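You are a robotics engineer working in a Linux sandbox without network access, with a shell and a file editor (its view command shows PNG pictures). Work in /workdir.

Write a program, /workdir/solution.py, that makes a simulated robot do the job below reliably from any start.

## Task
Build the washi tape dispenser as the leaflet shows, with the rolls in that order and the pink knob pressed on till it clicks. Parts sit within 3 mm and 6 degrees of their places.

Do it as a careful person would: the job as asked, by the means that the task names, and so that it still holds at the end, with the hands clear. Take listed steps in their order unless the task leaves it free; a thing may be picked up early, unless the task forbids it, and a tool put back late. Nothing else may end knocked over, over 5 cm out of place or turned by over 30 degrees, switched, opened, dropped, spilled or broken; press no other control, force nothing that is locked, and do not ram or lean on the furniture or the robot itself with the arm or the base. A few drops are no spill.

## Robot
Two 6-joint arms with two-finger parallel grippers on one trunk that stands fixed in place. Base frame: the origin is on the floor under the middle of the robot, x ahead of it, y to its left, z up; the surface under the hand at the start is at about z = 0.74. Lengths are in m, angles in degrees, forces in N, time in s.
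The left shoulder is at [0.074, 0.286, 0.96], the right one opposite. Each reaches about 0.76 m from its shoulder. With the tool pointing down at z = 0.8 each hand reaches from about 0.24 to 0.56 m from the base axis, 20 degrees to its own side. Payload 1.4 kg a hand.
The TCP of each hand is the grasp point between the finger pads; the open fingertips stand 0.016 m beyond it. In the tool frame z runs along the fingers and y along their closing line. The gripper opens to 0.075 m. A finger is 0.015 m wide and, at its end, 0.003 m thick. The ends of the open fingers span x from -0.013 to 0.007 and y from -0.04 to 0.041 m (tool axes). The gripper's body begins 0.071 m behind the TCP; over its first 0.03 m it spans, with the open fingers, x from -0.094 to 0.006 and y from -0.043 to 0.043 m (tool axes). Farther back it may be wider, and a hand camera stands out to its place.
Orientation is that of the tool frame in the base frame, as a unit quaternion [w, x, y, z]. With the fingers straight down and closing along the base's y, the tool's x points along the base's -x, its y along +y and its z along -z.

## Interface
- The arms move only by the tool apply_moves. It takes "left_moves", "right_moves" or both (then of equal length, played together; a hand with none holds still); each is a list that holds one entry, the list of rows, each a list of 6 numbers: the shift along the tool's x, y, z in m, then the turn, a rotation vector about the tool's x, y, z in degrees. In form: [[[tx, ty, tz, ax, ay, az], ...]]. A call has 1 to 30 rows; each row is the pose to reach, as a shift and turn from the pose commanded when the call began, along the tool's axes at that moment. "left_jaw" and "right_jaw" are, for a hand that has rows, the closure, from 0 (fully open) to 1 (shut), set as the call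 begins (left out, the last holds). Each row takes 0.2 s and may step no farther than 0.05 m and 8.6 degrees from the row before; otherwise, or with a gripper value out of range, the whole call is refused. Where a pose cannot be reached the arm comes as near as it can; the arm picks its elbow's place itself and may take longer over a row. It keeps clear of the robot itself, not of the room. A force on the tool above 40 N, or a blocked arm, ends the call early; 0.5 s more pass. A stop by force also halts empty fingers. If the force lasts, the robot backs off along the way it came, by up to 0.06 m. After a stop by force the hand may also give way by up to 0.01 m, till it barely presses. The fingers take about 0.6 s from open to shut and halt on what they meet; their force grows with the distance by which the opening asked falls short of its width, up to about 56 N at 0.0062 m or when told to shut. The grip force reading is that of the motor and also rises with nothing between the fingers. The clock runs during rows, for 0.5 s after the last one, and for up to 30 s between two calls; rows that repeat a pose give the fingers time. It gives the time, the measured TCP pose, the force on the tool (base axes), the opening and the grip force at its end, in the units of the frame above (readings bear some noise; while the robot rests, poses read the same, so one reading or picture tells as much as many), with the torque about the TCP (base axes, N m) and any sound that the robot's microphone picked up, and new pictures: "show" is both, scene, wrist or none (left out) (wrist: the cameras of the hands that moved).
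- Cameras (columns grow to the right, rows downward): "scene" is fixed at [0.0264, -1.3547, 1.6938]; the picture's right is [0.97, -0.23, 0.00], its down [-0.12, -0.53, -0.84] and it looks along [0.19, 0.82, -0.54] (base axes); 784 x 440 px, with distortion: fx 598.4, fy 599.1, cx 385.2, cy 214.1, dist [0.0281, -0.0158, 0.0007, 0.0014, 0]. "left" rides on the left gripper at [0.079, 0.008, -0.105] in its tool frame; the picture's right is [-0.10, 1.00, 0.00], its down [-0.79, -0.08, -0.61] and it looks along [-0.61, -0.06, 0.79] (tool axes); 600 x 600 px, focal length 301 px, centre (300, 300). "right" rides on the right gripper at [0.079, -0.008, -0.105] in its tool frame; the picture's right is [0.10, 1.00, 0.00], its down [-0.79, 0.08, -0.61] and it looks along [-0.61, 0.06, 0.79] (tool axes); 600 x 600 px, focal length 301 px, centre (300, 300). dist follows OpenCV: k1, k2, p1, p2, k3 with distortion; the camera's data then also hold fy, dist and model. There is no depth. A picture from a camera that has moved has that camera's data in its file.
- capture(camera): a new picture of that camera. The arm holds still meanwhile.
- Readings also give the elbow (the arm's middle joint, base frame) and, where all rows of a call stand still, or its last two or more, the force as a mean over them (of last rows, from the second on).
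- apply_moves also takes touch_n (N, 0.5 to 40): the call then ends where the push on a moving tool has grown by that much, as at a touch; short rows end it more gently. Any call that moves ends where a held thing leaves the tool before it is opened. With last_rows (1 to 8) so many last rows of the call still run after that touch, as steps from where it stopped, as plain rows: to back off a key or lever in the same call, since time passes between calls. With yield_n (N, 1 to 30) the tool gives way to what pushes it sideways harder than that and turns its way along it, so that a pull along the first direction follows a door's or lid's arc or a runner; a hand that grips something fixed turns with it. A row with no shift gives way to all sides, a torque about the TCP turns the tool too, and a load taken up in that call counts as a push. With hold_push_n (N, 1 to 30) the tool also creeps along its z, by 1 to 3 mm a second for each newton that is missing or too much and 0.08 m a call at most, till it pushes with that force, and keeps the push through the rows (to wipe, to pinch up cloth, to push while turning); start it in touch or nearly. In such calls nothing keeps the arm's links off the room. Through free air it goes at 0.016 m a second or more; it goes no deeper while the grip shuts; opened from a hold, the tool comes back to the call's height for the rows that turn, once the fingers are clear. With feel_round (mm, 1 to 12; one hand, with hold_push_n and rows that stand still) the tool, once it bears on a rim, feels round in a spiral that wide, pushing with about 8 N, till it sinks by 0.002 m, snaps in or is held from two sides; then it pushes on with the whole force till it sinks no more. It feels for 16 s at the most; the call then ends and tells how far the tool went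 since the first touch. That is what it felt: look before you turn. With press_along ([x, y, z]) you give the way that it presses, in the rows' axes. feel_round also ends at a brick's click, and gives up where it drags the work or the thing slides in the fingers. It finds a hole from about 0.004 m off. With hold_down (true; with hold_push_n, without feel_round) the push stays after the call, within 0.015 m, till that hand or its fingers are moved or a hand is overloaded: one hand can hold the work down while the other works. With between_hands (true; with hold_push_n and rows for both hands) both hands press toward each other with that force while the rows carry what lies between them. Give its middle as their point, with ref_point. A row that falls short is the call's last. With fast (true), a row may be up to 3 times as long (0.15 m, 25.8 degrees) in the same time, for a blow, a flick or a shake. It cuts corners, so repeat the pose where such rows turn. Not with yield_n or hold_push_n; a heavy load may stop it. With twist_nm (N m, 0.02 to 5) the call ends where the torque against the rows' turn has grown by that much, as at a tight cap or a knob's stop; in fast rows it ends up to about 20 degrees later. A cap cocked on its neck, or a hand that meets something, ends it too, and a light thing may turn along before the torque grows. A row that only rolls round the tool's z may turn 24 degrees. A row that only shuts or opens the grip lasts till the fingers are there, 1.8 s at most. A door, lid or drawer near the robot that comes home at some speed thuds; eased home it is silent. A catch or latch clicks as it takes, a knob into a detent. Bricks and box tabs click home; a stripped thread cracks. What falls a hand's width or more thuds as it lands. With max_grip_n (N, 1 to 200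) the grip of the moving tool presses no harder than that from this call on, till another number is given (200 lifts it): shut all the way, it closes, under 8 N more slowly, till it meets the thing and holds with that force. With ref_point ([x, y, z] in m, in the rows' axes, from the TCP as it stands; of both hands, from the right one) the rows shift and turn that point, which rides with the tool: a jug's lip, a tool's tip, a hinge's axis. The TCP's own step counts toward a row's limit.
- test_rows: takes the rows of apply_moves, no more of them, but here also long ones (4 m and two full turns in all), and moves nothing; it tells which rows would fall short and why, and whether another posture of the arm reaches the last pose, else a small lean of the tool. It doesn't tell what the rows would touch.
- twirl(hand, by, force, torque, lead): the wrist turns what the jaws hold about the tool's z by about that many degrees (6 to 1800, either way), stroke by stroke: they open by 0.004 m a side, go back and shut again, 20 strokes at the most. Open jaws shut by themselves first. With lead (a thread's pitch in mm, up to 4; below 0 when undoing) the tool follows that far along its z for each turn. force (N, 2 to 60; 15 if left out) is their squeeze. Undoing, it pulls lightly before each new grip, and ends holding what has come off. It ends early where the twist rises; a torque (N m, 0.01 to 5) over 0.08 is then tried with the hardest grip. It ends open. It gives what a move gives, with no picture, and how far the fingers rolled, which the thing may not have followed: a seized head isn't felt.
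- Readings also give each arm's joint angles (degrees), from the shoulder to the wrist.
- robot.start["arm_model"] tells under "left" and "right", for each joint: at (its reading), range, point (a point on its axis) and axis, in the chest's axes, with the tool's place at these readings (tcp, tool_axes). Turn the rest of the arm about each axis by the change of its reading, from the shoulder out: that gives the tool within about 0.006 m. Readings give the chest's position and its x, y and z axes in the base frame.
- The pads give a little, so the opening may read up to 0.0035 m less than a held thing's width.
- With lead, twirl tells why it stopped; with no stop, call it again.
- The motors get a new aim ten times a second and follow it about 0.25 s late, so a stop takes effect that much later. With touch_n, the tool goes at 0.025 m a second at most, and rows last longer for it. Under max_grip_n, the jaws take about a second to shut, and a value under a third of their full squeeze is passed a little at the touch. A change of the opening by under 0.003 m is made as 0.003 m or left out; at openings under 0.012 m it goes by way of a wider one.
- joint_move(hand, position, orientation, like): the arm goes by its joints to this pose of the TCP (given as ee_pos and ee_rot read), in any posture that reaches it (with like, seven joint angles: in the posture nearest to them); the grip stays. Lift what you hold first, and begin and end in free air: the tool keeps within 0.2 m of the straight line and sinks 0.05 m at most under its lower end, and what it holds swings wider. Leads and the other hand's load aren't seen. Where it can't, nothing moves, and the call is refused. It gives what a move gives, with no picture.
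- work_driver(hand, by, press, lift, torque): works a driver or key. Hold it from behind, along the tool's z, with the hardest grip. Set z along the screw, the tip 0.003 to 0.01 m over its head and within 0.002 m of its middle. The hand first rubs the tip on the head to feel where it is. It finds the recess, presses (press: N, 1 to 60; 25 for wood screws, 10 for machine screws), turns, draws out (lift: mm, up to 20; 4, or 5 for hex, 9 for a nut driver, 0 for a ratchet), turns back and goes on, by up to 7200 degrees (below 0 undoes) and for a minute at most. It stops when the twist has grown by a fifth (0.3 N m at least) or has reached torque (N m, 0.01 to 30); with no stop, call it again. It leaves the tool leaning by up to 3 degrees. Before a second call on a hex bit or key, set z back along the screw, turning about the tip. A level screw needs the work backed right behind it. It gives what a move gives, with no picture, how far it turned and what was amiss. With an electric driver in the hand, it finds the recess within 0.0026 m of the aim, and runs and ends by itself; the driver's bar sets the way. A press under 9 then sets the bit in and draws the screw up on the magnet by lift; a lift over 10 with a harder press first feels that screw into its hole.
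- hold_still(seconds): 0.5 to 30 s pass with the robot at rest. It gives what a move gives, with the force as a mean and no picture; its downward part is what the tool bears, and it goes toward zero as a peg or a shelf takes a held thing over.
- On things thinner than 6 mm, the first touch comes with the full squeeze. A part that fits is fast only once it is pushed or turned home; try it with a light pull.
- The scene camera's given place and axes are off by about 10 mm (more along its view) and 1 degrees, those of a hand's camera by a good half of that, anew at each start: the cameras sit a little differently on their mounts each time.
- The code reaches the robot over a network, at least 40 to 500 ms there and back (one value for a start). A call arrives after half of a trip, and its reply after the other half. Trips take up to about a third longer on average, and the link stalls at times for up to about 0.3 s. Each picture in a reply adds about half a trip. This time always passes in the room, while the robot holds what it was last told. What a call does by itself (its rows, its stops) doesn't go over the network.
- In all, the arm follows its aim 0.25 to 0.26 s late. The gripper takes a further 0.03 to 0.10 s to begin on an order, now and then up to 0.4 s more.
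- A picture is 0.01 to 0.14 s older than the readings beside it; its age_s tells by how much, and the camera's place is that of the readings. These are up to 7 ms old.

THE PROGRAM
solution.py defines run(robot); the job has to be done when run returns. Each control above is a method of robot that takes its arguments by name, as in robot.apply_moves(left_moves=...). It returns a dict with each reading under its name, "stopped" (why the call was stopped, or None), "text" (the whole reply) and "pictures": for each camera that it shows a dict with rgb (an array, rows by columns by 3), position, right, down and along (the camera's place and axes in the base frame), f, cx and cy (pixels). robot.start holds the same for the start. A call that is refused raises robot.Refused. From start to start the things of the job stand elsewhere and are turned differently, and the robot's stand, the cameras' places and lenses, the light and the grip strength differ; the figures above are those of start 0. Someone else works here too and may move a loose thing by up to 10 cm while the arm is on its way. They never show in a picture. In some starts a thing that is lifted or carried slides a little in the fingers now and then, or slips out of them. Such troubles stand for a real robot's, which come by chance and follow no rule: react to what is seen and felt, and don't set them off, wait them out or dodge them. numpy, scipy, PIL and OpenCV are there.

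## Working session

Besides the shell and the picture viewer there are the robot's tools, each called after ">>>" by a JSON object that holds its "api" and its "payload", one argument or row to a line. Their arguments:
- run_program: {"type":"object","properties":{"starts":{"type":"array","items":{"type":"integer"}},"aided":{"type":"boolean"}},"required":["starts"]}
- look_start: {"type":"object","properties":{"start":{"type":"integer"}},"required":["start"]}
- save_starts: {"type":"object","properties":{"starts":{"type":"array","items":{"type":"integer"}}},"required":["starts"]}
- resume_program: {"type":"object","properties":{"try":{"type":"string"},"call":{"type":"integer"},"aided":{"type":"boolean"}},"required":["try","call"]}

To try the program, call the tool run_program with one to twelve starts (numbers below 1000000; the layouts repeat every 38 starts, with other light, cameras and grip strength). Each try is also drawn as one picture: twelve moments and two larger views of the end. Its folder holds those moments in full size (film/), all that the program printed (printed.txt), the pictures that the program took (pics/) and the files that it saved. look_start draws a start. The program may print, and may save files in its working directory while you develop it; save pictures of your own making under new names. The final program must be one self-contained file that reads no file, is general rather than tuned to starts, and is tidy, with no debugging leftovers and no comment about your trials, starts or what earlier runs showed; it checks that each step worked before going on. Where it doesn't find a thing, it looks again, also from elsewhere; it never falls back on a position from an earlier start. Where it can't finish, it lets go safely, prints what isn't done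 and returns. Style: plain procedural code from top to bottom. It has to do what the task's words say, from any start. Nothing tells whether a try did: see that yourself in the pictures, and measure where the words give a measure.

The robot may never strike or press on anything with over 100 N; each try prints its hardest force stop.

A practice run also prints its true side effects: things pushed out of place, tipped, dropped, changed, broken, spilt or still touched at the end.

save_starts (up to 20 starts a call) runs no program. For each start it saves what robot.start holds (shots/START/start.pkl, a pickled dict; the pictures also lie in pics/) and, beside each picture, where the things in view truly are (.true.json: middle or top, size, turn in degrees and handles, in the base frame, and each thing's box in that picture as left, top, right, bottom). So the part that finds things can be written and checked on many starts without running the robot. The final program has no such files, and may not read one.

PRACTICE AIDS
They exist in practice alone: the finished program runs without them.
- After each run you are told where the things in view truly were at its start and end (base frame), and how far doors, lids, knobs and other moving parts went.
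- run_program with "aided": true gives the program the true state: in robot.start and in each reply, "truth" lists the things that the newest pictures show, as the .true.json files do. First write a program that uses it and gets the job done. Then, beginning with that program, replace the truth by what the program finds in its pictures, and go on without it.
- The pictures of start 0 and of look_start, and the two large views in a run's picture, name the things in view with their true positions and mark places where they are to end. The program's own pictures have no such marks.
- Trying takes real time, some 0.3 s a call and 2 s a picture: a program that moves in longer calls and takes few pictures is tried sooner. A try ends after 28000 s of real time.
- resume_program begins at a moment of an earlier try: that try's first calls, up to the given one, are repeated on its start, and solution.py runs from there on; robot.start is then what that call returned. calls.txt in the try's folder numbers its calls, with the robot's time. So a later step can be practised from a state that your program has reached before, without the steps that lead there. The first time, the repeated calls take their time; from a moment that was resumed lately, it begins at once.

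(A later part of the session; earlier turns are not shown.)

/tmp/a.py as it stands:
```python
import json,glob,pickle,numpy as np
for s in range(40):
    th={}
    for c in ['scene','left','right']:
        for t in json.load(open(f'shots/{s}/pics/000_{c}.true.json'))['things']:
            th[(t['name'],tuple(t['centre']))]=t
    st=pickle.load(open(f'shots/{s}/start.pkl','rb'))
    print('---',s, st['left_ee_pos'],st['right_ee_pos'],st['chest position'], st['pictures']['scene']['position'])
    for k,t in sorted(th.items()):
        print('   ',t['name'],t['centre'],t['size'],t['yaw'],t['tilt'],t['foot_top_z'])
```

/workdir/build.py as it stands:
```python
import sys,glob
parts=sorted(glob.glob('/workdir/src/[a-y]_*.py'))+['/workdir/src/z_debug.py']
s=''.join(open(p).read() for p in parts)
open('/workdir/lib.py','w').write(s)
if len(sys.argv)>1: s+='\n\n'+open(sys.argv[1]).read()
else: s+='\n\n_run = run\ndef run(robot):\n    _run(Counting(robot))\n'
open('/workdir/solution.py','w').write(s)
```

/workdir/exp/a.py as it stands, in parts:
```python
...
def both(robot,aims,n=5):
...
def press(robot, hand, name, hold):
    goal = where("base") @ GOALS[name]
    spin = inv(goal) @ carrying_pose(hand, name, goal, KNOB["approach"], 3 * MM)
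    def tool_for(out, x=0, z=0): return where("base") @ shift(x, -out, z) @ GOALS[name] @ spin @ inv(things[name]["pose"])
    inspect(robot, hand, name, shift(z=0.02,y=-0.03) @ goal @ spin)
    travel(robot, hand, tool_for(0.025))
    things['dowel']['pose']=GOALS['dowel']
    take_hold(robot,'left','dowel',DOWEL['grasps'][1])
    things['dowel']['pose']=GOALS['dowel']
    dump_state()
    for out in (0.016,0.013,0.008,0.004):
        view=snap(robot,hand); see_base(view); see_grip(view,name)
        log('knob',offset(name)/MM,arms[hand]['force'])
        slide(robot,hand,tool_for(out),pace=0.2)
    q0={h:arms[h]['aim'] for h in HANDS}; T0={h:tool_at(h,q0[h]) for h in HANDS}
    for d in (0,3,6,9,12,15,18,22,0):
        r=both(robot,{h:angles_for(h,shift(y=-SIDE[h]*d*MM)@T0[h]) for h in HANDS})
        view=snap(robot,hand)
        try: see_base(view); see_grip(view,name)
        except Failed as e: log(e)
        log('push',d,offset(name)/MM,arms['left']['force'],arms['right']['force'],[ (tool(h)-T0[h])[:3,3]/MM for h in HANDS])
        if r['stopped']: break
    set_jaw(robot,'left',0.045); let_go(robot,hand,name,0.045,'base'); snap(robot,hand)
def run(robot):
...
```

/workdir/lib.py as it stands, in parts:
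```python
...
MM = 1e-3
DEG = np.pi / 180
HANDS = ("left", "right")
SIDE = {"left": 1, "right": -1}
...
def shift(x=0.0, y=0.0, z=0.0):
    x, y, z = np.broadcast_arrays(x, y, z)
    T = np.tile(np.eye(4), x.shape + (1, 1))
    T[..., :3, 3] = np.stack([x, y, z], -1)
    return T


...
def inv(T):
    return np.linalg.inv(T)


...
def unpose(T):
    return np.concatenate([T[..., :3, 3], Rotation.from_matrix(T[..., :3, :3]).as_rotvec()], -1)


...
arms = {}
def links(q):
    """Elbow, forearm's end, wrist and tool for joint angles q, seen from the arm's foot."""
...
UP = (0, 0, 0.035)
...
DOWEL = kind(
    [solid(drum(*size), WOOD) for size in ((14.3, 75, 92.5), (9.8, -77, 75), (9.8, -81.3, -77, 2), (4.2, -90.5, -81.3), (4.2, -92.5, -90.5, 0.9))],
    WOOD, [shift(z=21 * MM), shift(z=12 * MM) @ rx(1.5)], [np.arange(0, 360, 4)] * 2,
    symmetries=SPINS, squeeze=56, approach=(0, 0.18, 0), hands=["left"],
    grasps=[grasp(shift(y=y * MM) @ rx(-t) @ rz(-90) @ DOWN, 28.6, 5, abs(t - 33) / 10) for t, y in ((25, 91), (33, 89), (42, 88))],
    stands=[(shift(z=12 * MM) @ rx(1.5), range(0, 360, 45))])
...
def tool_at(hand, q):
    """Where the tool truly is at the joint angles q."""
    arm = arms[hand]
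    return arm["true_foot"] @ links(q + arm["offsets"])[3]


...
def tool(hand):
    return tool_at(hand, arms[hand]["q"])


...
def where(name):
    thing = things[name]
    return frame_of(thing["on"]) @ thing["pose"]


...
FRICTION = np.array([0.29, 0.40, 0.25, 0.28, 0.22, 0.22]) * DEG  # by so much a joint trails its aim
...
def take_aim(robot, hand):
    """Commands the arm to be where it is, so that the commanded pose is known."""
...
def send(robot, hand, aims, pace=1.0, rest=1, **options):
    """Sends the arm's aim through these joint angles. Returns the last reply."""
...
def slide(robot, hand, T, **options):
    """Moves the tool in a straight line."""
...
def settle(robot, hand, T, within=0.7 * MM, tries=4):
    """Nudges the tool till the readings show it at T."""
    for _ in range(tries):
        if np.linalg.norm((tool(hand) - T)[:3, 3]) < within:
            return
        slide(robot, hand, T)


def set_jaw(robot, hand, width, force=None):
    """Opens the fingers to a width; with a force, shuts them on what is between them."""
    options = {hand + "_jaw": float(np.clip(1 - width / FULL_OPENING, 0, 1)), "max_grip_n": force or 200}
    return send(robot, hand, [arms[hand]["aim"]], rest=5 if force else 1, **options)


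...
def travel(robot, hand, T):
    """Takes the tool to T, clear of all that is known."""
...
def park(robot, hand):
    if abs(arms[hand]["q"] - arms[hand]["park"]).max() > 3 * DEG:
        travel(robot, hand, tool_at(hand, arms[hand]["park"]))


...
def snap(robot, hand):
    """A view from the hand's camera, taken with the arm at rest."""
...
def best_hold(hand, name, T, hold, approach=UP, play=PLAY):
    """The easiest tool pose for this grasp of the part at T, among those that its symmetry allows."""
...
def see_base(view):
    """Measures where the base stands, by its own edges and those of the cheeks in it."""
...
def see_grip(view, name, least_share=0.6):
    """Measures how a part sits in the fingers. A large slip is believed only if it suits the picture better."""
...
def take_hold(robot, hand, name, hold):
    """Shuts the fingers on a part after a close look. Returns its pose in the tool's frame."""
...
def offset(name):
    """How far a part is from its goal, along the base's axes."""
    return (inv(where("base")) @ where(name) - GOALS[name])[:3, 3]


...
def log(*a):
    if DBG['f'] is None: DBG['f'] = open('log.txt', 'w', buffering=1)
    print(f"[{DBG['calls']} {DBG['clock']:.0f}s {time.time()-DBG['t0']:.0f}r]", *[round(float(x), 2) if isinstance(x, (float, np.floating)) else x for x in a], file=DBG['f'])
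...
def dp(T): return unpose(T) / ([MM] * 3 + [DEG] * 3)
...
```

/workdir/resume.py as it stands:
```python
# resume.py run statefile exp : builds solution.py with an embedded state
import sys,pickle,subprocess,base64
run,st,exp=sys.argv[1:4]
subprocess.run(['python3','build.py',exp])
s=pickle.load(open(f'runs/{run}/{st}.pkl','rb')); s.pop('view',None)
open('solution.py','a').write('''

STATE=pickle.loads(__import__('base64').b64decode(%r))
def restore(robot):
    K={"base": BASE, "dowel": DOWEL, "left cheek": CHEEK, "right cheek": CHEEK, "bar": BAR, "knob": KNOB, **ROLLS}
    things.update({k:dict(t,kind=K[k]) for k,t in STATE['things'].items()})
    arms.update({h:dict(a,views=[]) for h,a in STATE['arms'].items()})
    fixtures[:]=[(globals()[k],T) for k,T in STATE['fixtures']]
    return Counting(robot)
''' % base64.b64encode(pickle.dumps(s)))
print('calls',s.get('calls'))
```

View /workdir/v/m.jpg

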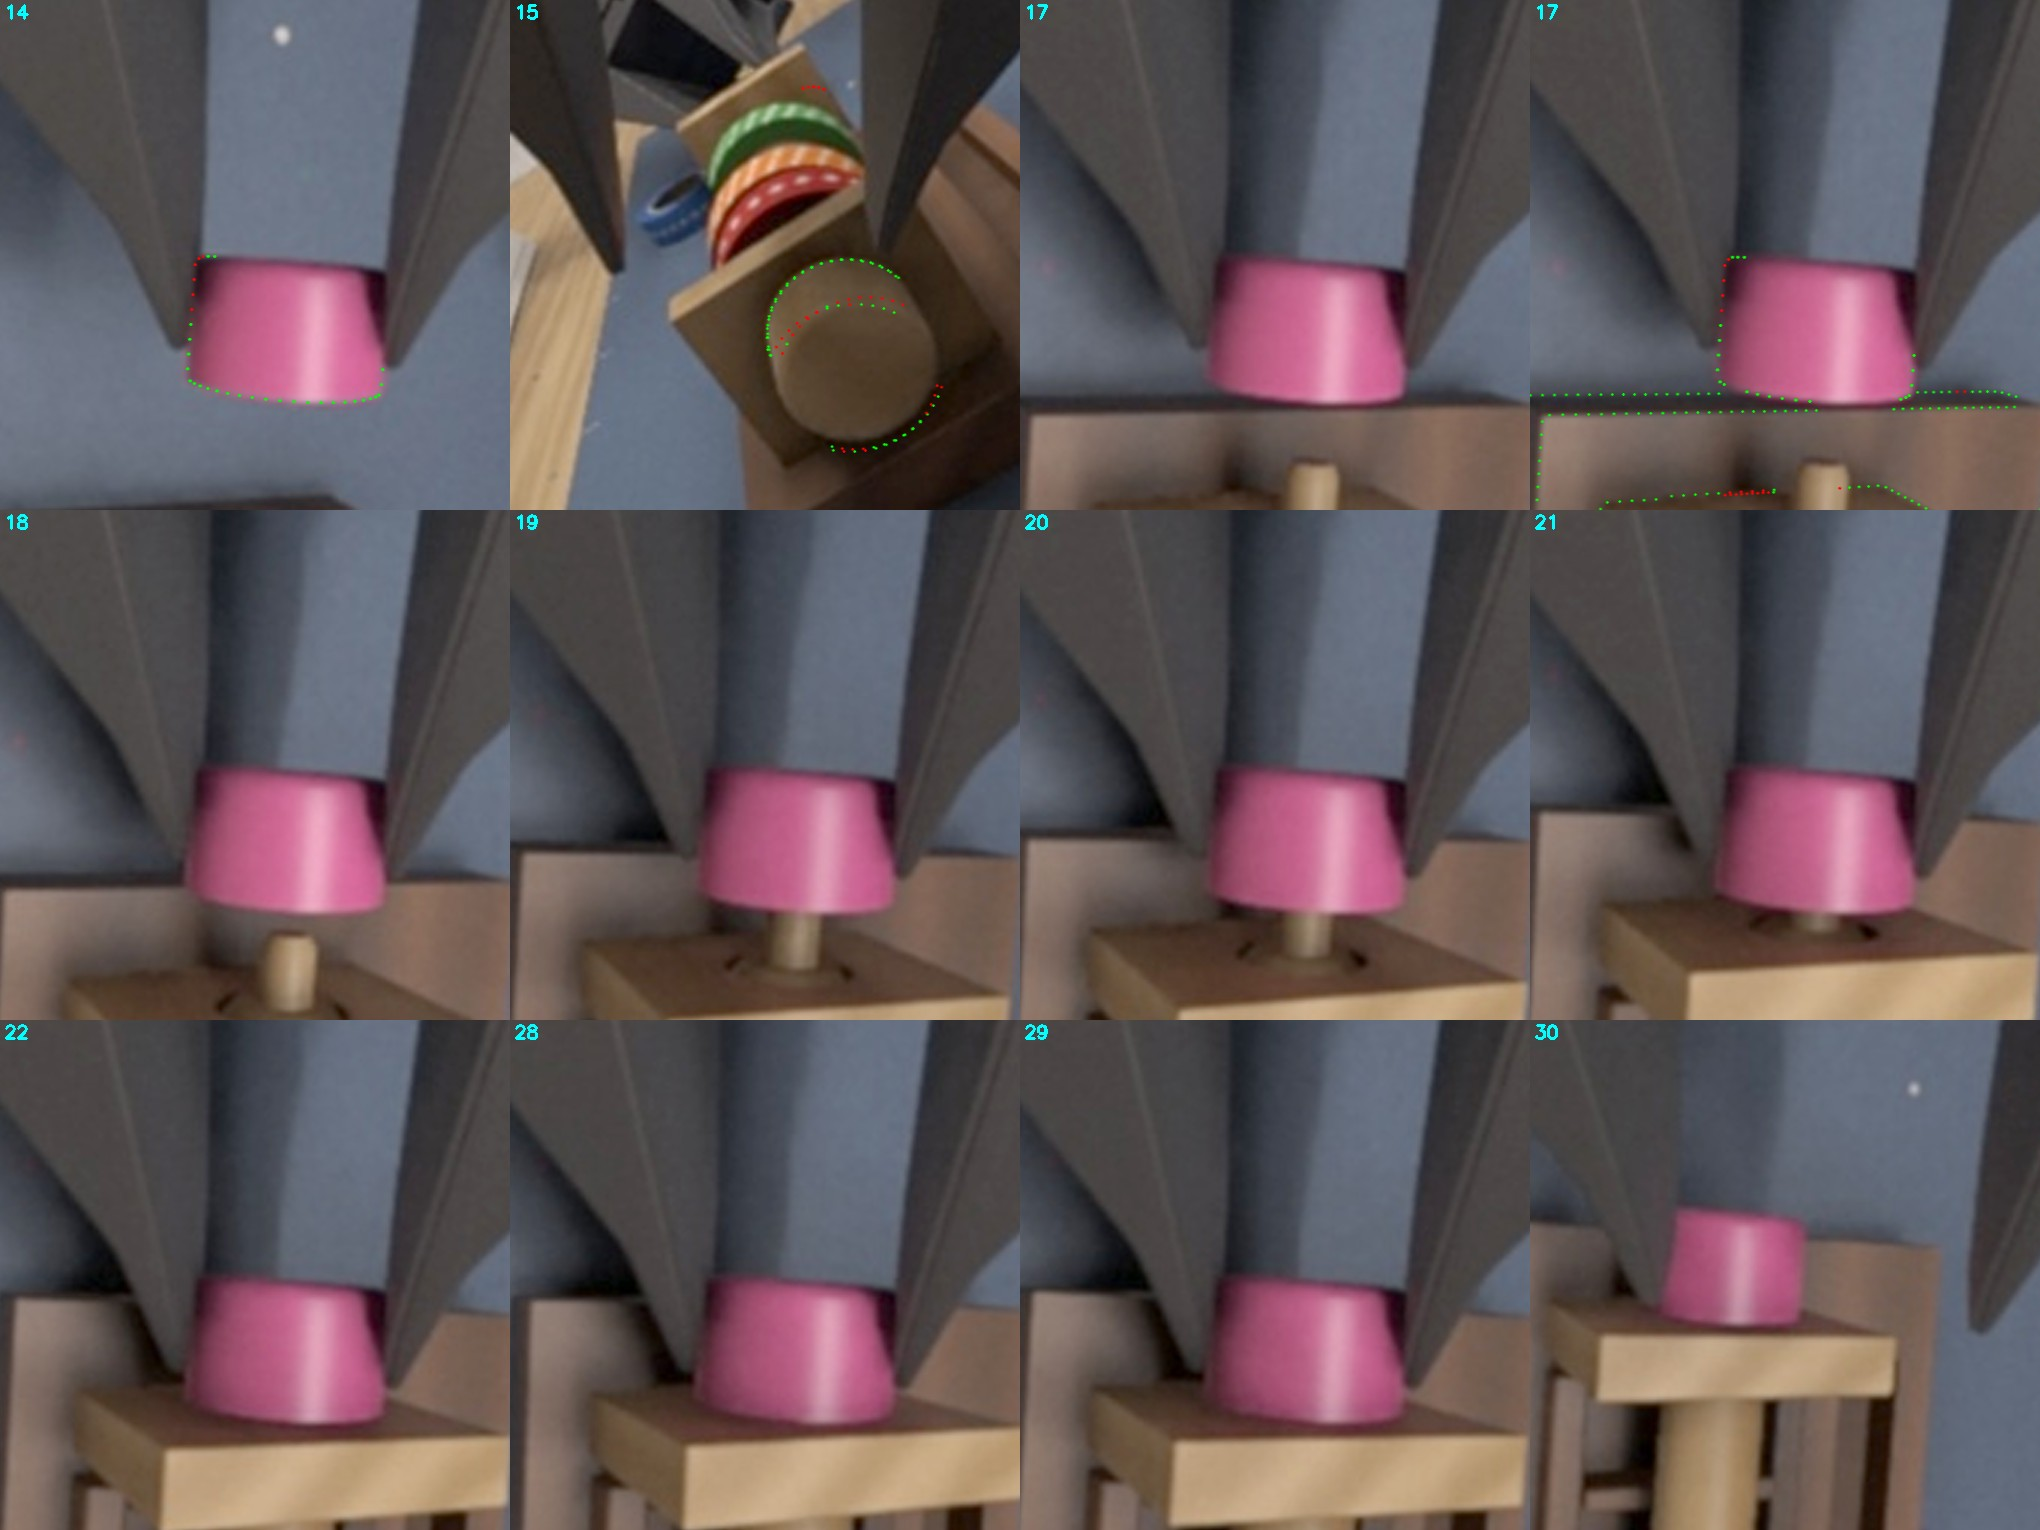

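```bash
cd /workdir && cat > /tmp/k.py <<'E'
exec(open('/workdir/off.py').read())
X=[];Y=[]
for l in open('runs/022_start0/moves.txt'):
    w=l.split(); a=np.array(w[2:],float)
    if not 72<=int(w[0])<=85: continue
    q=a[:6]*DEG; T=links(q)[3]
    J=np.array([np.r_[(links(q+1e-6*e)[3]-T)[:3,3],Rotation.from_matrix(links(q+1e-6*e)[3][:3,:3]@T[:3,:3].T).as_rotvec()]/1e-6 for e in np.eye(6)])
    X.append(a[6:12]*DEG); Y.append(-J@a[12:18])
    print(w[1],a[6:12],Y[-1])
X=np.array(X);Y=np.array(Y); print(len(X))
for j in range(6):
    p=np.polyfit(X[:,j],Y[:,j],1); print(j,p,np.std(Y[:,j]-np.polyval(p,X[:,j])),np.std(Y[:,j]), (X[:,j]@Y[:,j])/(X[:,j]@X[:,j]))
E
python3 /tmp/k.py
```

```text
left [-0.1   0.44  0.2  -0.47 -0.1   0.31] [-0.04  0.55  0.11  0.07  0.03  0.01]
right [ 0.32 -0.18 -0.34 -0.08 -0.08 -0.26] [0.43 0.02 0.18 0.14 0.05 0.02]
right [ 0.33 -0.24 -0.28 -0.16 -0.13 -0.3 ] [ 0.2   0.54  0.29 -0.04 -0.14  0.02]
left [-0.24  0.61  0.09 -0.69 -0.58  0.49] [-0.01  0.54 -0.35 -0.14  0.03  0.03]
right [ 0.65 -0.27 -0.19 -0.62  0.12 -0.57] [ 0.87 -0.08  0.08  0.1   0.15  0.04]
right [ 0.63 -0.18 -0.32 -0.38 -0.01 -0.33] [1.16 0.02 0.47 0.35 0.23 0.09]
left [-0.57  0.71 -0.3  -0.35 -0.73  0.71] [-1.12  1.12 -0.24 -0.04 -0.42  0.19]
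right [ 0.95 -0.09 -0.51 -0.54  0.29 -0.33] [ 1.35 -0.25 -0.32 -0.15  0.35 -0.02]
right [ 0.95 -0.17 -0.44 -0.56  0.21 -0.38] [1.55 0.19 0.24 0.09 0.24 0.05]
left [-0.73  0.84 -0.47 -0.44 -1.21  0.82] [-1.08  1.62 -0.23 -0.04 -0.41  0.23]
right [ 1.28 -0.13 -0.5  -0.88  0.43 -0.63] [ 1.78  0.14 -0.13 -0.17  0.31 -0.03]
right [ 1.3  -0.11 -0.56 -0.83  0.36 -0.6 ] [ 1.69  0.05 -0.12 -0.12  0.38 -0.01]
left [-1.01  1.02 -0.7  -0.48 -1.41  1.12] [-0.97  1.58 -0.26 -0.03 -0.36  0.13]
right [ 1.49 -0.1  -0.19 -1.54  1.02 -0.7 ] [ 1.44  0.08 -0.71 -0.61  0.37 -0.15]
right [ 1.5  -0.08 -0.28 -1.42  0.94 -0.77] [ 1.73  0.08 -0.63 -0.52  0.43 -0.15]
left [-1.07  1.24 -0.51 -1.34 -2.1   1.16] [-1.22  1.14 -1.09 -0.46 -0.47  0.17]
right [ 1.78  0.01 -0.3  -1.85  1.31 -0.81] [ 2.37  0.22 -0.28 -0.31  0.46 -0.09]
right [ 1.8   0.   -0.31 -1.85  1.21 -0.85] [ 1.72  0.32 -0.19 -0.29  0.28 -0.09]
left [-1.24  1.43 -0.73 -1.51 -2.84  1.3 ] [-1.32  1.78 -1.03 -0.41 -0.53  0.2 ]
right [ 2.19  0.07 -0.46 -2.11  1.43 -1.01] [ 2.07  0.57 -0.22 -0.39  0.24 -0.17]
right [ 2.17  0.03 -0.39 -2.17  1.44 -1.06] [ 2.47  0.53 -0.51 -0.65  0.38 -0.18]
21
0 [65.15  0.05] 0.2673405925504124 1.2415563390206361 66.22728605194358
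1 [58.79  0.27] 0.24452641588058066 0.5819222368995066 70.20846531425168
2 [31.16 -0.04] 0.37593024122190677 0.3939470959746544 36.00492371749612
3 [19.25  0.15] 0.14198926727111438 0.2594974186080947 13.06865568620666
4 [14.89  0.08] 0.13791978197384178 0.322879319619503 14.814412934432962
5 [8.17 0.03] 0.05726142931800351 0.12066444868447655 7.74888320288527
```

```bash
cd /workdir && python3 - <<'E'
s=open('exp/a.py').read()
a=s.index("    q0={h:arms"); b=s.index("    set_jaw(robot,'left',0.045)")
s=s[:a]+'''    slide(robot,hand,tool_for(0),pace=0.2)
    q0={h:arms[h]['aim'] for h in HANDS}; T0={h:tool(h) for h in HANDS}
    K=np.array([75,75,75,14,12,10])
    def lead(h,F):
        q=arms[h]['q']; p=inv(tool(h))@where('dowel')
        J=((tool_at(h,q+1e-5*np.eye(6))-tool(h))@p)[:,:3,3]/1e-5
        return J@(where('base')[:3,:3]@[0,-SIDE[h]*F,-0.12*F])/K
    for d in (3,6,9,12,15,18,21,24,27,30,0):
        if d==0 or not heard:
          r=both(robot,{h:q0[h]+lead(h,d) for h in HANDS},n=5 if d else 12)
          if 'click' in r['text']: heard.append(1)
          view=snap(robot,hand)
          try: see_base(view); see_grip(view,name)
          except Failed as e: log(e)
          log('push',d,offset(name)/MM,arms['left']['force'],arms['right']['force'],[ dp(inv(T0[h])@tool(h))[3:] for h in HANDS],[ (tool(h)-T0[h])[:3,3]/MM for h in HANDS])
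          if r['stopped']: break
'''+s[b:]+"heard=[]\n"
s=s.replace("(0.016,0.013,0.008,0.004)","(0.015,0.006)")
s=s.replace("    take_hold(robot,'left','dowel',DOWEL['grasps'][1])","""    hold=DOWEL['grasps'][1]; set_jaw(robot,'left',0.042)
    travel(robot,'left',shift(*UP)@best_hold('left','dowel',where('dowel'),hold)); see_base(snap(robot,'left'))
    T=best_hold('left','dowel',where('dowel'),hold); slide(robot,'left',T); settle(robot,'left',T); set_jaw(robot,'left',0,56)""")
open('exp/a.py','w').write(s)
E
python3 resume.py 019_start0 state170 exp/a.py
```

```text
calls None
```

>>> {"api": "resume_program", "payload": {
  "try": "019_start0",
  "call": 227
}}

```text
start 0: the program ran to its end; ended at 682 s after 99 calls; force stops 0; side effects: none; picture: runs/023_start0/film.png
truly, at the start (base frame, m): dispenser cheek middle [0.29, 0.2, 0.773], turned -90.0 degrees; dispenser cheek middle [0.29, -0.14, 0.773], turned -90.0 degrees; patterned roll middle [0.322, -0.294, 0.753], turned 170.0 degrees; patterned roll middle [0.538, 0.149, 0.753], turned 106.0 degrees; patterned roll middle [0.514, -0.215, 0.753], turned -54.0 degrees; patterned roll middle [0.483, 0.283, 0.753], turned -63.0 degrees; patterned roll middle [0.497, -0.133, 0.753], turned -130.0 degrees; patterned roll middle [0.325, 0.295, 0.753], turned 110.0 degrees; dowel middle [0.263, 0.031, 0.767], turned 0.0 degrees; tear bar middle [0.382, 0.202, 0.762], turned 88.0 degrees; end knob middle [0.208, 0.025, 0.753], turned 154.0 degrees; taping board middle [0.38, 0.03, 0.751], turned -90.0 degrees; dispenser base middle [0.426, 0.03, 0.76], turned -90.0 degrees; tape dispenser leaflet middle [0.699, -0.06, 0.873], turned -86.0 degrees
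truly, at the end (base frame, m): dispenser cheek middle [0.441, 0.103, 0.777], turned -90.0 degrees; dispenser cheek middle [0.441, -0.042, 0.777], turned -90.0 degrees; patterned roll middle [0.44, 0.083, 0.784], turned -1.0 degrees; patterned roll middle [0.441, 0.063, 0.784], turned 0.0 degrees; patterned roll middle [0.455, -0.261, 0.753], turned -53.0 degrees; patterned roll middle [0.44, 0.02, 0.784], turned 0.0 degrees; patterned roll middle [0.497, -0.133, 0.753], turned -130.0 degrees; dowel middle [0.441, 0.036, 0.784], turned 0.0 degrees; tear bar middle [0.382, 0.202, 0.762], turned 89.0 degrees; end knob middle [0.435, -0.086, 0.76], turned -13.0 degrees; dispenser base middle [0.426, 0.031, 0.76], turned -90.0 degrees; taping board middle [0.38, 0.03, 0.751], turned -90.0 degrees; tape dispenser leaflet middle [0.699, -0.06, 0.873], turned -86.0 degrees
```

```bash
cd /workdir && sed -n '/plan knob/,$p' runs/023_start0/log.txt | grep -v "VIEW\|grip wide"| cut -c1-250
```

```text
[33 551s 54r] plan knob right 0 1.29 6.38 [ 340.   -300.    754.75  -90.     -0.     -0.  ]
[37 562s 59r] measure knob 0.98 1.0 0.91 [ 1.2  -1.24  0.6 ] [ 1.03 -3.71  0.73]
[40 567s 61r] at grasp [ 0.23 -0.39 -0.01 -0.01  0.16 -0.2 ]
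[41 569s 62r] width 27.3 28.5
[44 576s 67r] grip knob 0.93 [ 0.85  0.15  1.09  0.03 -0.6   0.02]
[45 577s 69r] set down [-1.7   1.79  2.03  0.45  0.34  0.04]
[47 580s 71r] plan knob right 7 0.39 2.23 None
[50 588s 74r] measure knob 1.0 1.0 0.82 [-0.19 -0.91 -0.01] [ 1.6   0.45 -0.49]
[53 593s 76r] at grasp [ 0.36 -0.46 -0.16  0.09  0.11  0.04]
[54 595s 77r] width 27.8 28.5
[57 604s 85r] grip knob 0.85 [-0.53 -0.09 -0.66 -0.13  0.06  0.16]
[61 613s 92r] base 0.92 [ 0.8  -0.26  0.29 -0.08 -0.44  0.03]
[67 622s 100r] STATE 67
[68 624s 101r] base 0.85 [-1.   -0.49  1.68  0.38  0.75 -0.41]
[68 624s 101r] grip knob 0.88 [ 0.15 -0.01 -0.12  0.09  0.17 -0.11]
[68 624s 101r] knob [  1.71 -22.78   1.06] [-0.2 -0.9  0.4]
[70 627s 106r] base 0.84 [-0.2   0.07 -0.03 -0.04 -0.01  0.05]
[70 627s 106r] grip knob 0.83 [-0.18  0.06  0.17  0.07  0.37 -0.09]
[70 627s 106r] knob [ -3.27 -15.57  -4.9 ] [-0.7  0.1 -0.3]
[74 634s 116r] base 0.69 [ 0.12  1.63  0.72 -0.12 -0.28  0.28]
[74 634s 116r] grip knob 0.67 [ 0.01  0.02 -0.01  0.07 -0.27 -0.09]
[74 634s 116r] push 3 [-0.55 -7.91 -3.04] [-1.3  5.   1.5] [ 1.2 -6.4 -1. ] [array([-0.16,  0.24,  0.06]), array([-0.27, -0.71, -0.05])] [array([0.65, 0.65, 0.18]), array([0.08, 1.8 , 0.38])]
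[76 637s 122r] base 0.69 [-0.35  0.23  0.57  0.01 -0.06  0.05]
[76 637s 122r] grip knob 0.65 [ 0.07  0.01 -0.15  0.02 -0.21 -0.02]
[76 637s 122r] push 6 [-0.68 -7.46 -3.25] [-0.7  7.8  2.7] [-0.3 -8.4  0.2] [array([-0.26,  0.33,  0.13]), array([-0.29, -1.01, -0.34])] [array([1.25, 0.33, 0.45]), array([-0.43,  2.6 ,  0.67])]
[78 641s 128r] base 0.71 [ 0.27  0.72  0.14  0.09 -0.07  0.03]
[78 641s 128r] grip knob 0.66 [-0.07  0.02  0.11  0.1   0.4  -0.12]
[78 641s 128r] push 9 [-0.77 -7.05 -3.24] [ 0.4 10.3  1.7] [ -1.7 -10.2   0. ] [array([-0.2 ,  0.47,  0.26]), array([-0.41, -0.95, -0.42])] [array([1.1 , 0.04, 0.95]), array([-0.24,  3.6 ,  0.76])]
[80 645s 136r] base 0.71 [ 0.1   0.63  0.16  0.1  -0.13  0.03]
[80 645s 136r] grip knob 0.63 [ 0.06  0.   -0.13 -0.03 -0.24  0.04]
[80 645s 136r] push 12 [-0.79 -6.66 -3.23] [-0.1 12.1  2.8] [ -0.9 -13.4  -0.2] [array([-0.15,  0.59,  0.44]), array([-0.44, -1.24, -0.49])] [array([ 1.68, -0.52,  1.24]), array([-0.25,  4.7 ,  0.75])]
[82 649s 144r] base 0.69 [-0.12  0.63  0.15  0.06  0.03  0.08]
[82 649s 144r] grip knob 0.69 [ 0.   -0.02  0.06  0.    0.12 -0.01]
[82 649s 144r] push 15 [-0.86 -6.31 -3.2 ] [-0.8 15.3  2.8] [ -1.  -16.5  -0.1] [array([-0.24,  0.72,  0.69]), array([-0.39, -1.25, -0.58])] [array([ 1.71, -1.09,  1.3 ]), array([-0.26,  5.6 ,  0.84])]
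[84 653s 151r] base 0.7 [ 0.13  1.37  0.28  0.04 -0.    0.04]
[84 653s 151r] grip knob 0.69 [-0.05  0.    0.1   0.02  0.08 -0.02]
[84 653s 151r] push 18 [-0.99 -6.14 -3.24] [-0.6 17.5  4. ] [  1.5 -18.3   1.1] [array([-0.23,  0.72,  0.69]), array([-0.42, -1.27, -0.53])] [array([ 1.93, -1.57,  1.59]), array([-0.17,  7.09,  1.12])]
[86 657s 158r] base 0.69 [-0.23  0.81  0.39  0.13  0.02  0.09]
[86 657s 158r] grip knob 0.73 [-0.08 -0.04 -0.12 -0.07  0.18  0.08]
[86 657s 158r] push 21 [-1.02 -5.95 -3.15] [-0.9 19.6  2.9] [  2.1 -20.5   1. ] [array([-0.36,  0.89,  0.79]), array([-0.36, -1.24, -0.51])] [array([ 2.06, -2.48,  2.25]), array([-0.29,  8.13,  1.31])]
[88 661s 164r] base 0.84 [-0.33  0.47 -0.05  0.31 -0.03 -0.11]
[88 661s 164r] grip knob 0.58 [-0.94 -0.12 -1.47 -0.05  3.09  0.06]
[88 661s 164r] push 24 [-1.41 -4.87 -3.82] [-0.3 22.1  3.8] [  1.2 -22.8   0.7] [array([-0.32,  0.8 ,  1.03]), array([-0.46, -1.81, -0.66])] [array([ 2.18, -3.28,  2.14]), array([-1.2 ,  9.57,  0.19])]
[90 664s 170r] still moving [ 0.42 -0.01  0.23  0.04 -0.26  0.08]
[91 666s 173r] base 0.67 [ 0.3   0.18  0.44 -0.13 -0.18  0.02]
[91 666s 173r] grip knob 0.21 [ 0.03  0.55  0.09  0.01  0.03 -0.01]
[91 666s 173r] push 27 [-7.34  1.03 -8.65] [ 0.5 22.2  3.6] [ -0.5 -22.4  -1. ] [array([-0.4 ,  0.4 ,  0.85]), array([ 0.1 , -2.76, -0.63])] [array([ 0.83, -8.79,  3.03]), array([-6.77, 15.88, -3.88])]
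[93 670s 178r] base 0.66 [-0.22  0.81  0.03  0.    0.08  0.  ]
[93 670s 178r] grip knob 0.11 [-0.31  0.11 -0.2  -0.01  0.2   0.01]
[93 670s 178r] push 30 [-7.7   1.13 -8.61] [ 0.4 24.1  2.1] [  0.4 -25.1   1.1] [array([-0.43,  0.24,  1.08]), array([ 0.07, -2.98, -0.94])] [array([ 1.27, -9.78,  3.6 ]), array([-7.3 , 16.82, -3.79])]
[95 675s 186r] base 0.69 [ 1.61  0.83 -1.37 -0.45  0.02 -0.67]
[95 675s 186r] grip knob 0.15 [-0.66 -0.09 -0.08  0.17  1.18 -0.21]
[95 675s 186r] push 0 [-6.11 -6.48 -6.65] [1.4 0.6 2.4] [-0.8 -0.2 -1.4] [array([-0.64,  1.17,  0.49]), array([-0.16, -2.28, -1.59])] [array([ 2.17, -0.04,  1.46]), array([-5.2 , 10.09, -2.59])]
[99 681s 192r] STATE 99
```

```bash
cd /workdir && awk '$1>=56 && $1<=74' runs/023_start0/moves.txt | cut -c1-170; python3 show.py 023_start0 4 3 16:215,210,385,400 17:215,210,385,400 18:215,210,385,400 25r:215,210,385,400
```

```text
56 right 4.77 56.5 73.63 75.94 42.37 -93.59 0.14 0.23 -0.11 0.3 -0.17 0.14 2.0 0.6 -1.0 0.0 -0.01 0.04 439.26 -121.79 842.09 27.8 55.4
57 right 4.89 56.55 73.85 75.84 42.42 -93.55 0.02 0.18 -0.32 0.39 -0.22 0.1 0.7 -0.7 0.6 0.02 0.0 0.0 438.05 -121.0 841.18 27.8 55.8
58 right 9.57 62.0 73.88 65.7 44.3 -99.14 0.08 0.88 -0.42 -0.07 0.26 0.04 -0.5 -0.2 0.0 0.0 -0.01 0.02 440.31 -85.3 795.45 27.8 55.8
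59 left 32.92 8.8 97.05 73.8 0.32 -32.57 0.15 -0.11 -0.32 0.34 -0.1 0.01 -0.5 0.2 0.2 0.02 -0.02 -0.05 267.82 467.14 972.85 42.4 0.1
60 left -23.55 15.5 135.84 -13.98 -18.93 -68.34 -0.22 0.44 0.71 -1.0 -0.34 -0.32 0.5 -0.5 1.1 -0.01 -0.01 -0.01 427.72 133.5 827.92 42.4 0.0
61 left -23.74 15.45 136.04 -14.3 -18.61 -68.26 -0.03 0.48 0.52 -0.68 -0.66 -0.4 -0.8 -0.2 0.6 0.02 0.03 0.02 427.46 133.22 827.88 42.4 0.1
62 left -23.85 22.89 138.47 -24.75 -18.82 -68.5 0.1 0.5 0.35 -0.35 -0.5 -0.29 -0.2 -0.1 1.3 0.03 0.0 0.01 426.7 132.35 792.21 42.4 0.1
63 left -23.49 23.25 138.23 -24.44 -19.16 -68.17 0.19 0.15 -0.16 0.18 -0.17 -0.0 -1.4 0.5 -0.1 0.0 -0.03 -0.05 425.98 132.4 790.12 42.4 0.1
64 left -23.4 22.95 138.29 -24.49 -18.84 -68.52 0.12 -0.44 0.28 -0.33 0.18 -0.09 0.4 0.4 -1.5 0.01 -0.02 0.0 427.5 133.57 792.04 42.4 0.1
65 left -23.58 22.61 138.6 -24.67 -19.27 -68.57 -0.3 -0.14 0.0 -0.2 0.17 0.39 1.1 0.3 -1.1 0.04 0.0 0.02 426.41 132.62 793.41 42.4 0.1
66 left -23.73 23.03 138.24 -24.46 -19.01 -68.14 -0.23 0.28 -0.17 0.2 0.35 0.14 0.5 0.9 -0.3 0.05 -0.02 0.04 426.76 132.55 791.57 42.4 0.1
67 left -23.66 22.99 138.16 -24.15 -19.04 -68.04 -0.29 0.32 -0.09 -0.12 0.38 0.04 -0.2 1.7 -0.7 -0.02 -0.04 -0.03 426.32 132.61 791.4 27.3 56.0
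68 right 9.61 62.0 73.98 65.59 44.32 -99.16 0.03 0.88 -0.53 0.04 0.25 0.06 -0.2 -0.9 0.4 -0.01 -0.04 0.01 439.9 -85.01 795.05 27.8 56.4
69 right 10.62 62.39 74.97 64.25 44.97 -100.95 0.13 0.47 -0.39 0.18 0.32 -0.07 0.6 -0.1 -0.3 0.01 -0.01 -0.02 435.12 -77.73 789.25 27.8 56.3
70 right 10.61 62.43 74.92 64.33 44.99 -100.81 0.14 0.43 -0.34 0.1 0.31 -0.2 -0.7 0.1 -0.3 0.02 -0.01 0.0 434.96 -77.72 789.25 27.8 55.8
71 right 11.48 62.24 74.03 64.34 44.71 -102.53 0.53 -0.67 -0.41 -0.6 0.66 -0.18 0.0 -1.5 -1.0 0.02 -0.01 0.03 437.46 -71.51 791.67 27.8 56.2
72 right 11.69 62.19 73.95 64.22 44.77 -103.18 1.37 -0.86 -0.56 -1.34 0.99 -0.54 -0.5 -3.4 0.3 0.03 0.0 0.03 437.94 -69.82 792.04 27.8 55.6
73 left -23.66 23.0 138.17 -24.3 -18.68 -67.98 -1.14 0.27 -0.39 -0.64 -2.12 -0.07 -2.0 5.4 2.5 -0.21 0.01 -0.18 427.12 133.42 791.57 27.5 55.9
73 right 12.05 61.96 73.81 64.18 44.18 -103.73 1.87 -0.6 -0.51 -1.73 2.69 -0.12 -0.5 -6.4 -0.1 0.0 0.0 -0.02 438.02 -68.12 792.42 27.8 55.9
74 right 12.07 61.95 73.79 64.17 44.15 -103.7 1.85 -0.6 -0.5 -1.73 2.73 -0.15 1.2 -6.4 -1.0 0.02 0.04 0.01 438.02 -68.02 792.42 27.8 56.5
```

View /workdir/v/m.jpg

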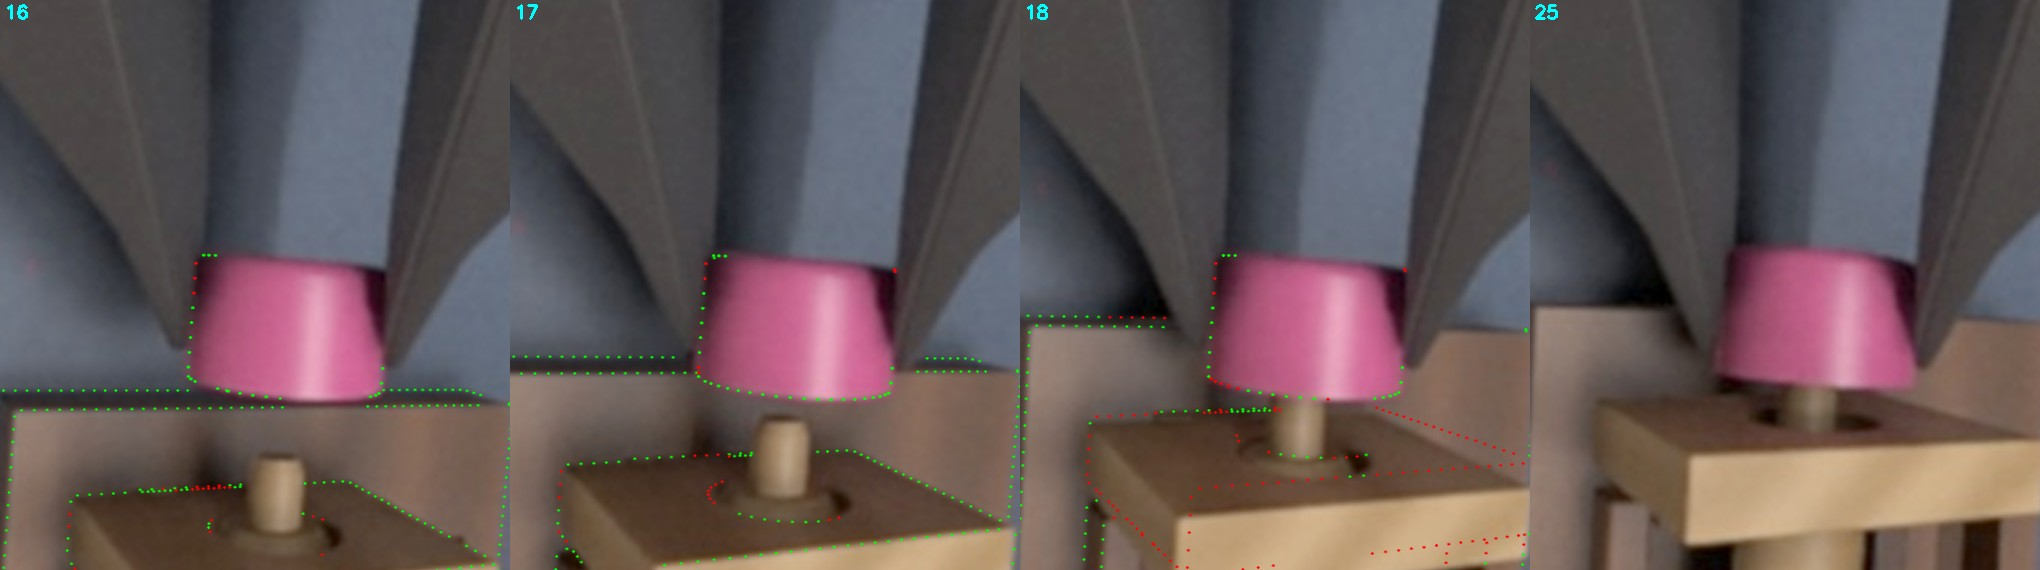

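```bash
cd /workdir && cat > exp/nudge.py <<'E'
import itertools
SCATTER=np.array([.12,.25,.2,.2,.15,.15])*DEG
def nudge(robot,hand,T,gain,rest=1):
    arm=arms[hand]; q=arm['q']; now=tool(hand); scale=np.array([MM]*3+[2*DEG]*3)
    J=(unpose(inv(now)@tool_at(hand,q+1e-5*np.eye(6)))/1e-5/scale).T; want=unpose(inv(now)@T)/scale
    best=(want@want,np.zeros(6))
    for used in itertools.product((False,True),repeat=6):
        used=np.array(used)
        if not used.any(): continue
        d=np.zeros(6); d[used]=np.linalg.lstsq(J[:,used],want,rcond=None)[0]
        cost=((J@d-want)**2).sum()+gain*((J*SCATTER)[:,used]**2).sum()
        if cost<best[0]: best=(cost,d)
    d=best[1]
    send(robot,hand,[arm['motors']+d+np.sign(d)*FRICTION],rest=rest)
    return d
def run(robot):
    robot=restore(robot); hand='right'
    for h in HANDS: take_aim(robot,h)
    park(robot,'left')
    rng=np.random.default_rng(0)
    for q in ([10,52,74,70,44,-100],[34,36,85,40,-8,-32]):
        T0=tool_at(hand,np.array(q)*DEG); travel(robot,hand,T0)
        for mode in ('slide',1,0.3):
            E=[]
            for k in range(14):
                T=shift(*rng.uniform(-2.5,2.5,3)*MM)@T0
                es=[]
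                for i in range(2):
                    q1=arms[hand]['q']
                    if mode=='slide': slide(robot,hand,T); d=0*q1
                    else: d=nudge(robot,hand,T,mode)
                    es.append((tool(hand)-T)[:3,3]/MM)
                    log('N',mode,d/DEG,(arms[hand]['q']-q1)/DEG,es[-1])
                E.append(es)
            E=np.array(E); log('RES',mode,np.sqrt((E**2).mean(0)).ravel(),dp(inv(T0)@tool(hand))[3:])
E
python3 resume.py 019_start0 state170 exp/nudge.py
```

```text
calls None
```

>>> {"api": "resume_program", "payload": {
  "try": "019_start0",
  "call": 227
}}

```text
start 0: the program ran to its end; ended at 742 s after 173 calls; force stops 0; side effects: none; picture: runs/024_start0/film.png
truly, at the start (base frame, m): dispenser cheek middle [0.29, 0.2, 0.773], turned -90.0 degrees; dispenser cheek middle [0.29, -0.14, 0.773], turned -90.0 degrees; patterned roll middle [0.322, -0.294, 0.753], turned 170.0 degrees; patterned roll middle [0.538, 0.149, 0.753], turned 106.0 degrees; patterned roll middle [0.514, -0.215, 0.753], turned -54.0 degrees; patterned roll middle [0.483, 0.283, 0.753], turned -63.0 degrees; patterned roll middle [0.497, -0.133, 0.753], turned -130.0 degrees; patterned roll middle [0.325, 0.295, 0.753], turned 110.0 degrees; dowel middle [0.263, 0.031, 0.767], turned 0.0 degrees; tear bar middle [0.382, 0.202, 0.762], turned 88.0 degrees; end knob middle [0.208, 0.025, 0.753], turned 154.0 degrees; taping board middle [0.38, 0.03, 0.751], turned -90.0 degrees; dispenser base middle [0.426, 0.03, 0.76], turned -90.0 degrees; tape dispenser leaflet middle [0.699, -0.06, 0.873], turned -86.0 degrees
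truly, at the end (base frame, m): dispenser cheek middle [0.44, 0.103, 0.777], turned -90.0 degrees; dispenser cheek middle [0.44, -0.043, 0.777], turned -90.0 degrees; patterned roll middle [0.44, 0.083, 0.784], turned -1.0 degrees; patterned roll middle [0.441, 0.062, 0.784], turned 0.0 degrees; patterned roll middle [0.455, -0.261, 0.753], turned -53.0 degrees; patterned roll middle [0.44, 0.019, 0.784], turned -1.0 degrees; patterned roll middle [0.497, -0.133, 0.753], turned -130.0 degrees; patterned roll middle [0.325, 0.295, 0.753], turned 110.0 degrees; dowel middle [0.263, 0.031, 0.767], turned 0.0 degrees; tear bar middle [0.382, 0.202, 0.762], turned 89.0 degrees; end knob middle [0.208, 0.025, 0.753], turned 154.0 degrees; dispenser base middle [0.426, 0.03, 0.76], turned -90.0 degrees; taping board middle [0.38, 0.03, 0.751], turned -90.0 degrees; tape dispenser leaflet middle [0.699, -0.06, 0.873], turned -86.0 degrees
```

```bash
cd /workdir && grep RES runs/024_start0/log.txt; grep "N 1 " runs/024_start0/log.txt | head -28 | cut -d']' -f2-
```

```text
[32 543s 22r] RES slide [0.69 0.65 0.93 0.9  0.68 1.17] [-0.12  0.21 -0.19]
[60 582s 38r] RES 1 [0.57 0.65 0.81 0.49 0.52 0.48] [ 0.47  0.06 -0.32]
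[88 621s 54r] RES 0.3 [0.71 0.91 1.12 0.76 0.49 1.14] [ 0.45 -0.24 -0.54]
[117 664s 70r] RES slide [1.08 0.94 1.36 0.69 1.1  0.83] [-0.17 -0.04 -0.13]
[145 703s 84r] RES 1 [0.64 0.49 1.11 0.66 0.43 1.13] [-0.3  -0.05  0.33]
[173 742s 99r] RES 0.3 [0.63 0.54 0.86 0.66 0.56 0.71] [ 0.74 -0.31  0.28]
 N 1 [-0.27  0.    0.    0.    0.62  0.87] [-0.42  0.05 -0.08  0.08  0.19  0.91] [ 0.64 -1.61 -1.28]
 N 1 [ 0.    0.    0.    0.37  0.62 -0.43] [ 0.   -0.01  0.03  0.36  0.46 -0.46] [ 0.07 -1.04 -0.1 ]
 N 1 [ 0.    0.    0.    0.    0.51 -0.99] [ 0.    0.09 -0.22  0.19  0.44 -0.83] [-0.3   0.3  -0.18]
 N 1 [0. 0. 0. 0. 0. 0.] [ 0.    0.06 -0.14  0.08 -0.    0.01] [-0.02  0.35 -0.08]
 N 1 [0.43 0.   0.   0.59 0.   1.14] [ 0.5  -0.19 -0.1   0.74 -0.12  0.85] [0.18 0.28 1.18]
 N 1 [ 0.   0.   0.   0.  -0.4  0. ] [ 0.    0.12 -0.09 -0.2  -0.52 -0.15] [ 0.77 -0.44 -0.81]
 N 1 [ 0.29  0.    0.   -0.46 -0.94 -0.52] [ 0.42 -0.02  0.08 -1.09 -0.88 -0.7 ] [ 1.15  1.22 -0.4 ]
 N 1 [-0.13  0.    0.    0.6   0.    0.  ] [-0.01  0.08 -0.08  0.39  0.03 -0.11] [ 0.43  1.05 -0.4 ]
 N 1 [-0.76  0.    0.    0.83  0.55  1.23] [-0.77 -0.01  0.4   0.5   0.51  1.2 ] [-0.78 -0.31 -1.59]
 N 1 [ 0.    0.    0.    0.    0.52 -0.3 ] [ 0.    0.23 -0.34  0.25  0.49 -0.1 ] [-0.05  0.59 -0.7 ]
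 N 1 [ 0.    0.    0.   -0.81 -0.29 -0.36] [ 0.    0.   -0.09 -0.92 -0.33 -0.45] [ 0.67  0.16 -0.02]
 N 1 [0.   0.   0.   0.   0.   0.55] [ 0.   -0.06 -0.03 -0.14 -0.11  0.5 ] [0.89 0.08 0.3 ]
 N 1 [ 0.    0.    0.    0.96 -0.18  0.  ] [ 0.    0.07  0.08  0.67 -0.22 -0.11] [ 0.52 -0.55 -0.8 ]
 N 1 [0.   0.   0.   0.   0.25 0.59] [ 0.    0.06 -0.16  0.32  0.23  0.67] [-0.13 -0.23  0.31]
 N 1 [ 0.    0.    0.    0.    0.88 -0.47] [ 0.   -0.13  0.24 -0.24  0.84 -0.57] [-0.43  0.63 -0.82]
 N 1 [0. 0. 0. 0. 0. 0.] [ 0.    0.12 -0.21  0.18 -0.02  0.21] [-0.33  0.64 -0.82]
 N 1 [ 0.44  0.    0.    0.   -0.26 -0.38] [ 0.45 -0.17  0.33 -0.26 -0.41 -0.49] [-0.51 -0.3  -0.61]
 N 1 [ 0.    0.    0.    0.    0.24 -0.35] [ 0.    0.18 -0.31  0.18  0.19 -0.25] [ 0.3   0.13 -0.32]
 N 1 [ 0.    0.   -1.23  1.88 -1.06  0.82] [ 0.   -0.04 -1.03  1.68 -1.08  0.68] [-0.19 -0.08 -0.61]
 N 1 [0.   0.   0.   0.   0.19 0.  ] [ 0.    0.06 -0.11  0.06  0.21  0.03] [ 0.11  0.31 -0.11]
 N 1 [ 0.24  0.    0.   -0.83 -0.46 -0.76] [ 0.16 -0.07  0.06 -0.81 -0.26 -0.74] [ 0.27 -0.23  0.91]
 N 1 [ 0.   0.   0.   0.  -0.2  0. ] [ 0.   -0.09  0.21 -0.19  0.09 -0.04] [ 0.09 -0.13  0.91]
 N 1 [-0.3   0.    0.    0.41  0.43  0.55] [-0.14  0.13 -0.26  0.83  0.26  0.45] [-0.86  0.79 -0.26]
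 N 1 [-0.14  0.    0.    0.    0.    0.  ] [-0.2  -0.03 -0.1  -0.03 -0.07 -0.14] [ 0.56 -0.6   0.05]
 N 1 [ 0.    0.    0.   -0.73 -0.28 -0.26] [ 0.   -0.03 -0.07 -0.67 -0.46 -0.2 ] [ 0.06 -0.17  0.04]
 N 1 [0. 0. 0. 0. 0. 0.] [ 0.    0.01 -0.06  0.05  0.   -0.01] [ 0.2  -0.14  0.24]
 N 1 [0.   0.   0.52 0.   0.59 0.55] [ 0.   -0.06  0.74 -0.17  0.53  0.46] [-0.28 -0.11 -0.69]
 N 1 [0.   0.   0.   0.   0.21 0.  ] [ 0.    0.25 -0.68  0.4  -0.02  0.11] [1.07 0.13 0.1 ]
```

```bash
cd /workdir && cat > /tmp/k.py <<'E'
exec(open('/workdir/off.py').read())
import glob
R=[]
for f in sorted(glob.glob('runs/0[12]*/moves.txt')):
    last={}
    rows=[l.split() for l in open(f)]
    for i,w in enumerate(rows):
        a=np.array(w[2:],float)
        if len(a)<20: continue
        if w[1] in last and np.linalg.norm(a[12:15])<3 and abs(a[6:12]).max()<1.6: R.append(np.r_[last[w[1]][:12],a[:12]])
        last[w[1]]=a
R=np.array(R); print(len(R))
for j in range(6):
    d=R[:,12+j]-R[:,j]; s=np.sign(d); old=R[:,6+j]*s; new=R[:,18+j]*s
    el,fo,wr,T=links(R[:,12:18]*DEG); reach=np.hypot(wr[:,0,3],wr[:,1,3])
    for lo,hi in ((0.25,1),(1,4),(4,200)):
        k=(abs(d)>lo)&(abs(d)<hi)
        A=np.c_[np.ones(k.sum()),np.maximum(old[k]-FRICTION[j]/DEG,0),reach[k]-0.35,s[k],s[k]*(reach[k]-0.35)]
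        p=np.linalg.lstsq(A,new[k],rcond=None)[0]
        print(j,lo,k.sum(),p,round(new[k].std(),3),round((new[k]-A@p).std(),3))
E
python3 /tmp/k.py
```

```text
1191
0 0.25 163 [ 0.15  0.29  0.4  -0.    0.12] 0.13 0.125
0 1 59 [ 0.17  0.21 -0.08  0.02 -0.39] 0.104 0.1
0 4 160 [ 0.15  0.62 -0.96 -0.04  0.18] 0.216 0.196
1 0.25 122 [0.2  0.61 0.35 0.   0.18] 0.258 0.221
1 1 93 [ 0.27 -0.17  2.03 -0.01  0.11] 0.372 0.337
1 4 260 [ 0.38  0.07  0.86  0.01 -0.09] 0.309 0.3
2 0.25 209 [-0.04  0.69  0.23  0.01 -0.18] 0.325 0.28
2 1 158 [ 0.21 -0.04 -0.23  0.   -0.38] 0.351 0.349
2 4 194 [ 0.27 -0.22  0.26  0.02 -0.83] 0.417 0.411
3 0.25 230 [-0.01  0.43  0.29 -0.03  0.03] 0.327 0.304
3 1 90 [ 0.34  0.03 -2.18 -0.07 -0.06] 0.456 0.431
3 4 312 [ 0.21  0.1  -0.06 -0.08  0.29] 0.346 0.336
4 0.25 195 [ 0.09  0.4   0.48 -0.01  0.58] 0.215 0.203
4 1 49 [ 0.25  0.39 -0.67  0.06 -0.16] 0.266 0.21
4 4 146 [ 0.28  0.22 -0.03  0.02 -0.18] 0.206 0.2
5 0.25 226 [ 0.05  0.33  0.44  0.02 -0.11] 0.2 0.193
5 1 66 [ 0.18  0.18  0.01  0.04 -0.36] 0.222 0.219
5 4 158 [ 0.25 -0.14 -0.93  0.08  0.26] 0.249 0.226
```

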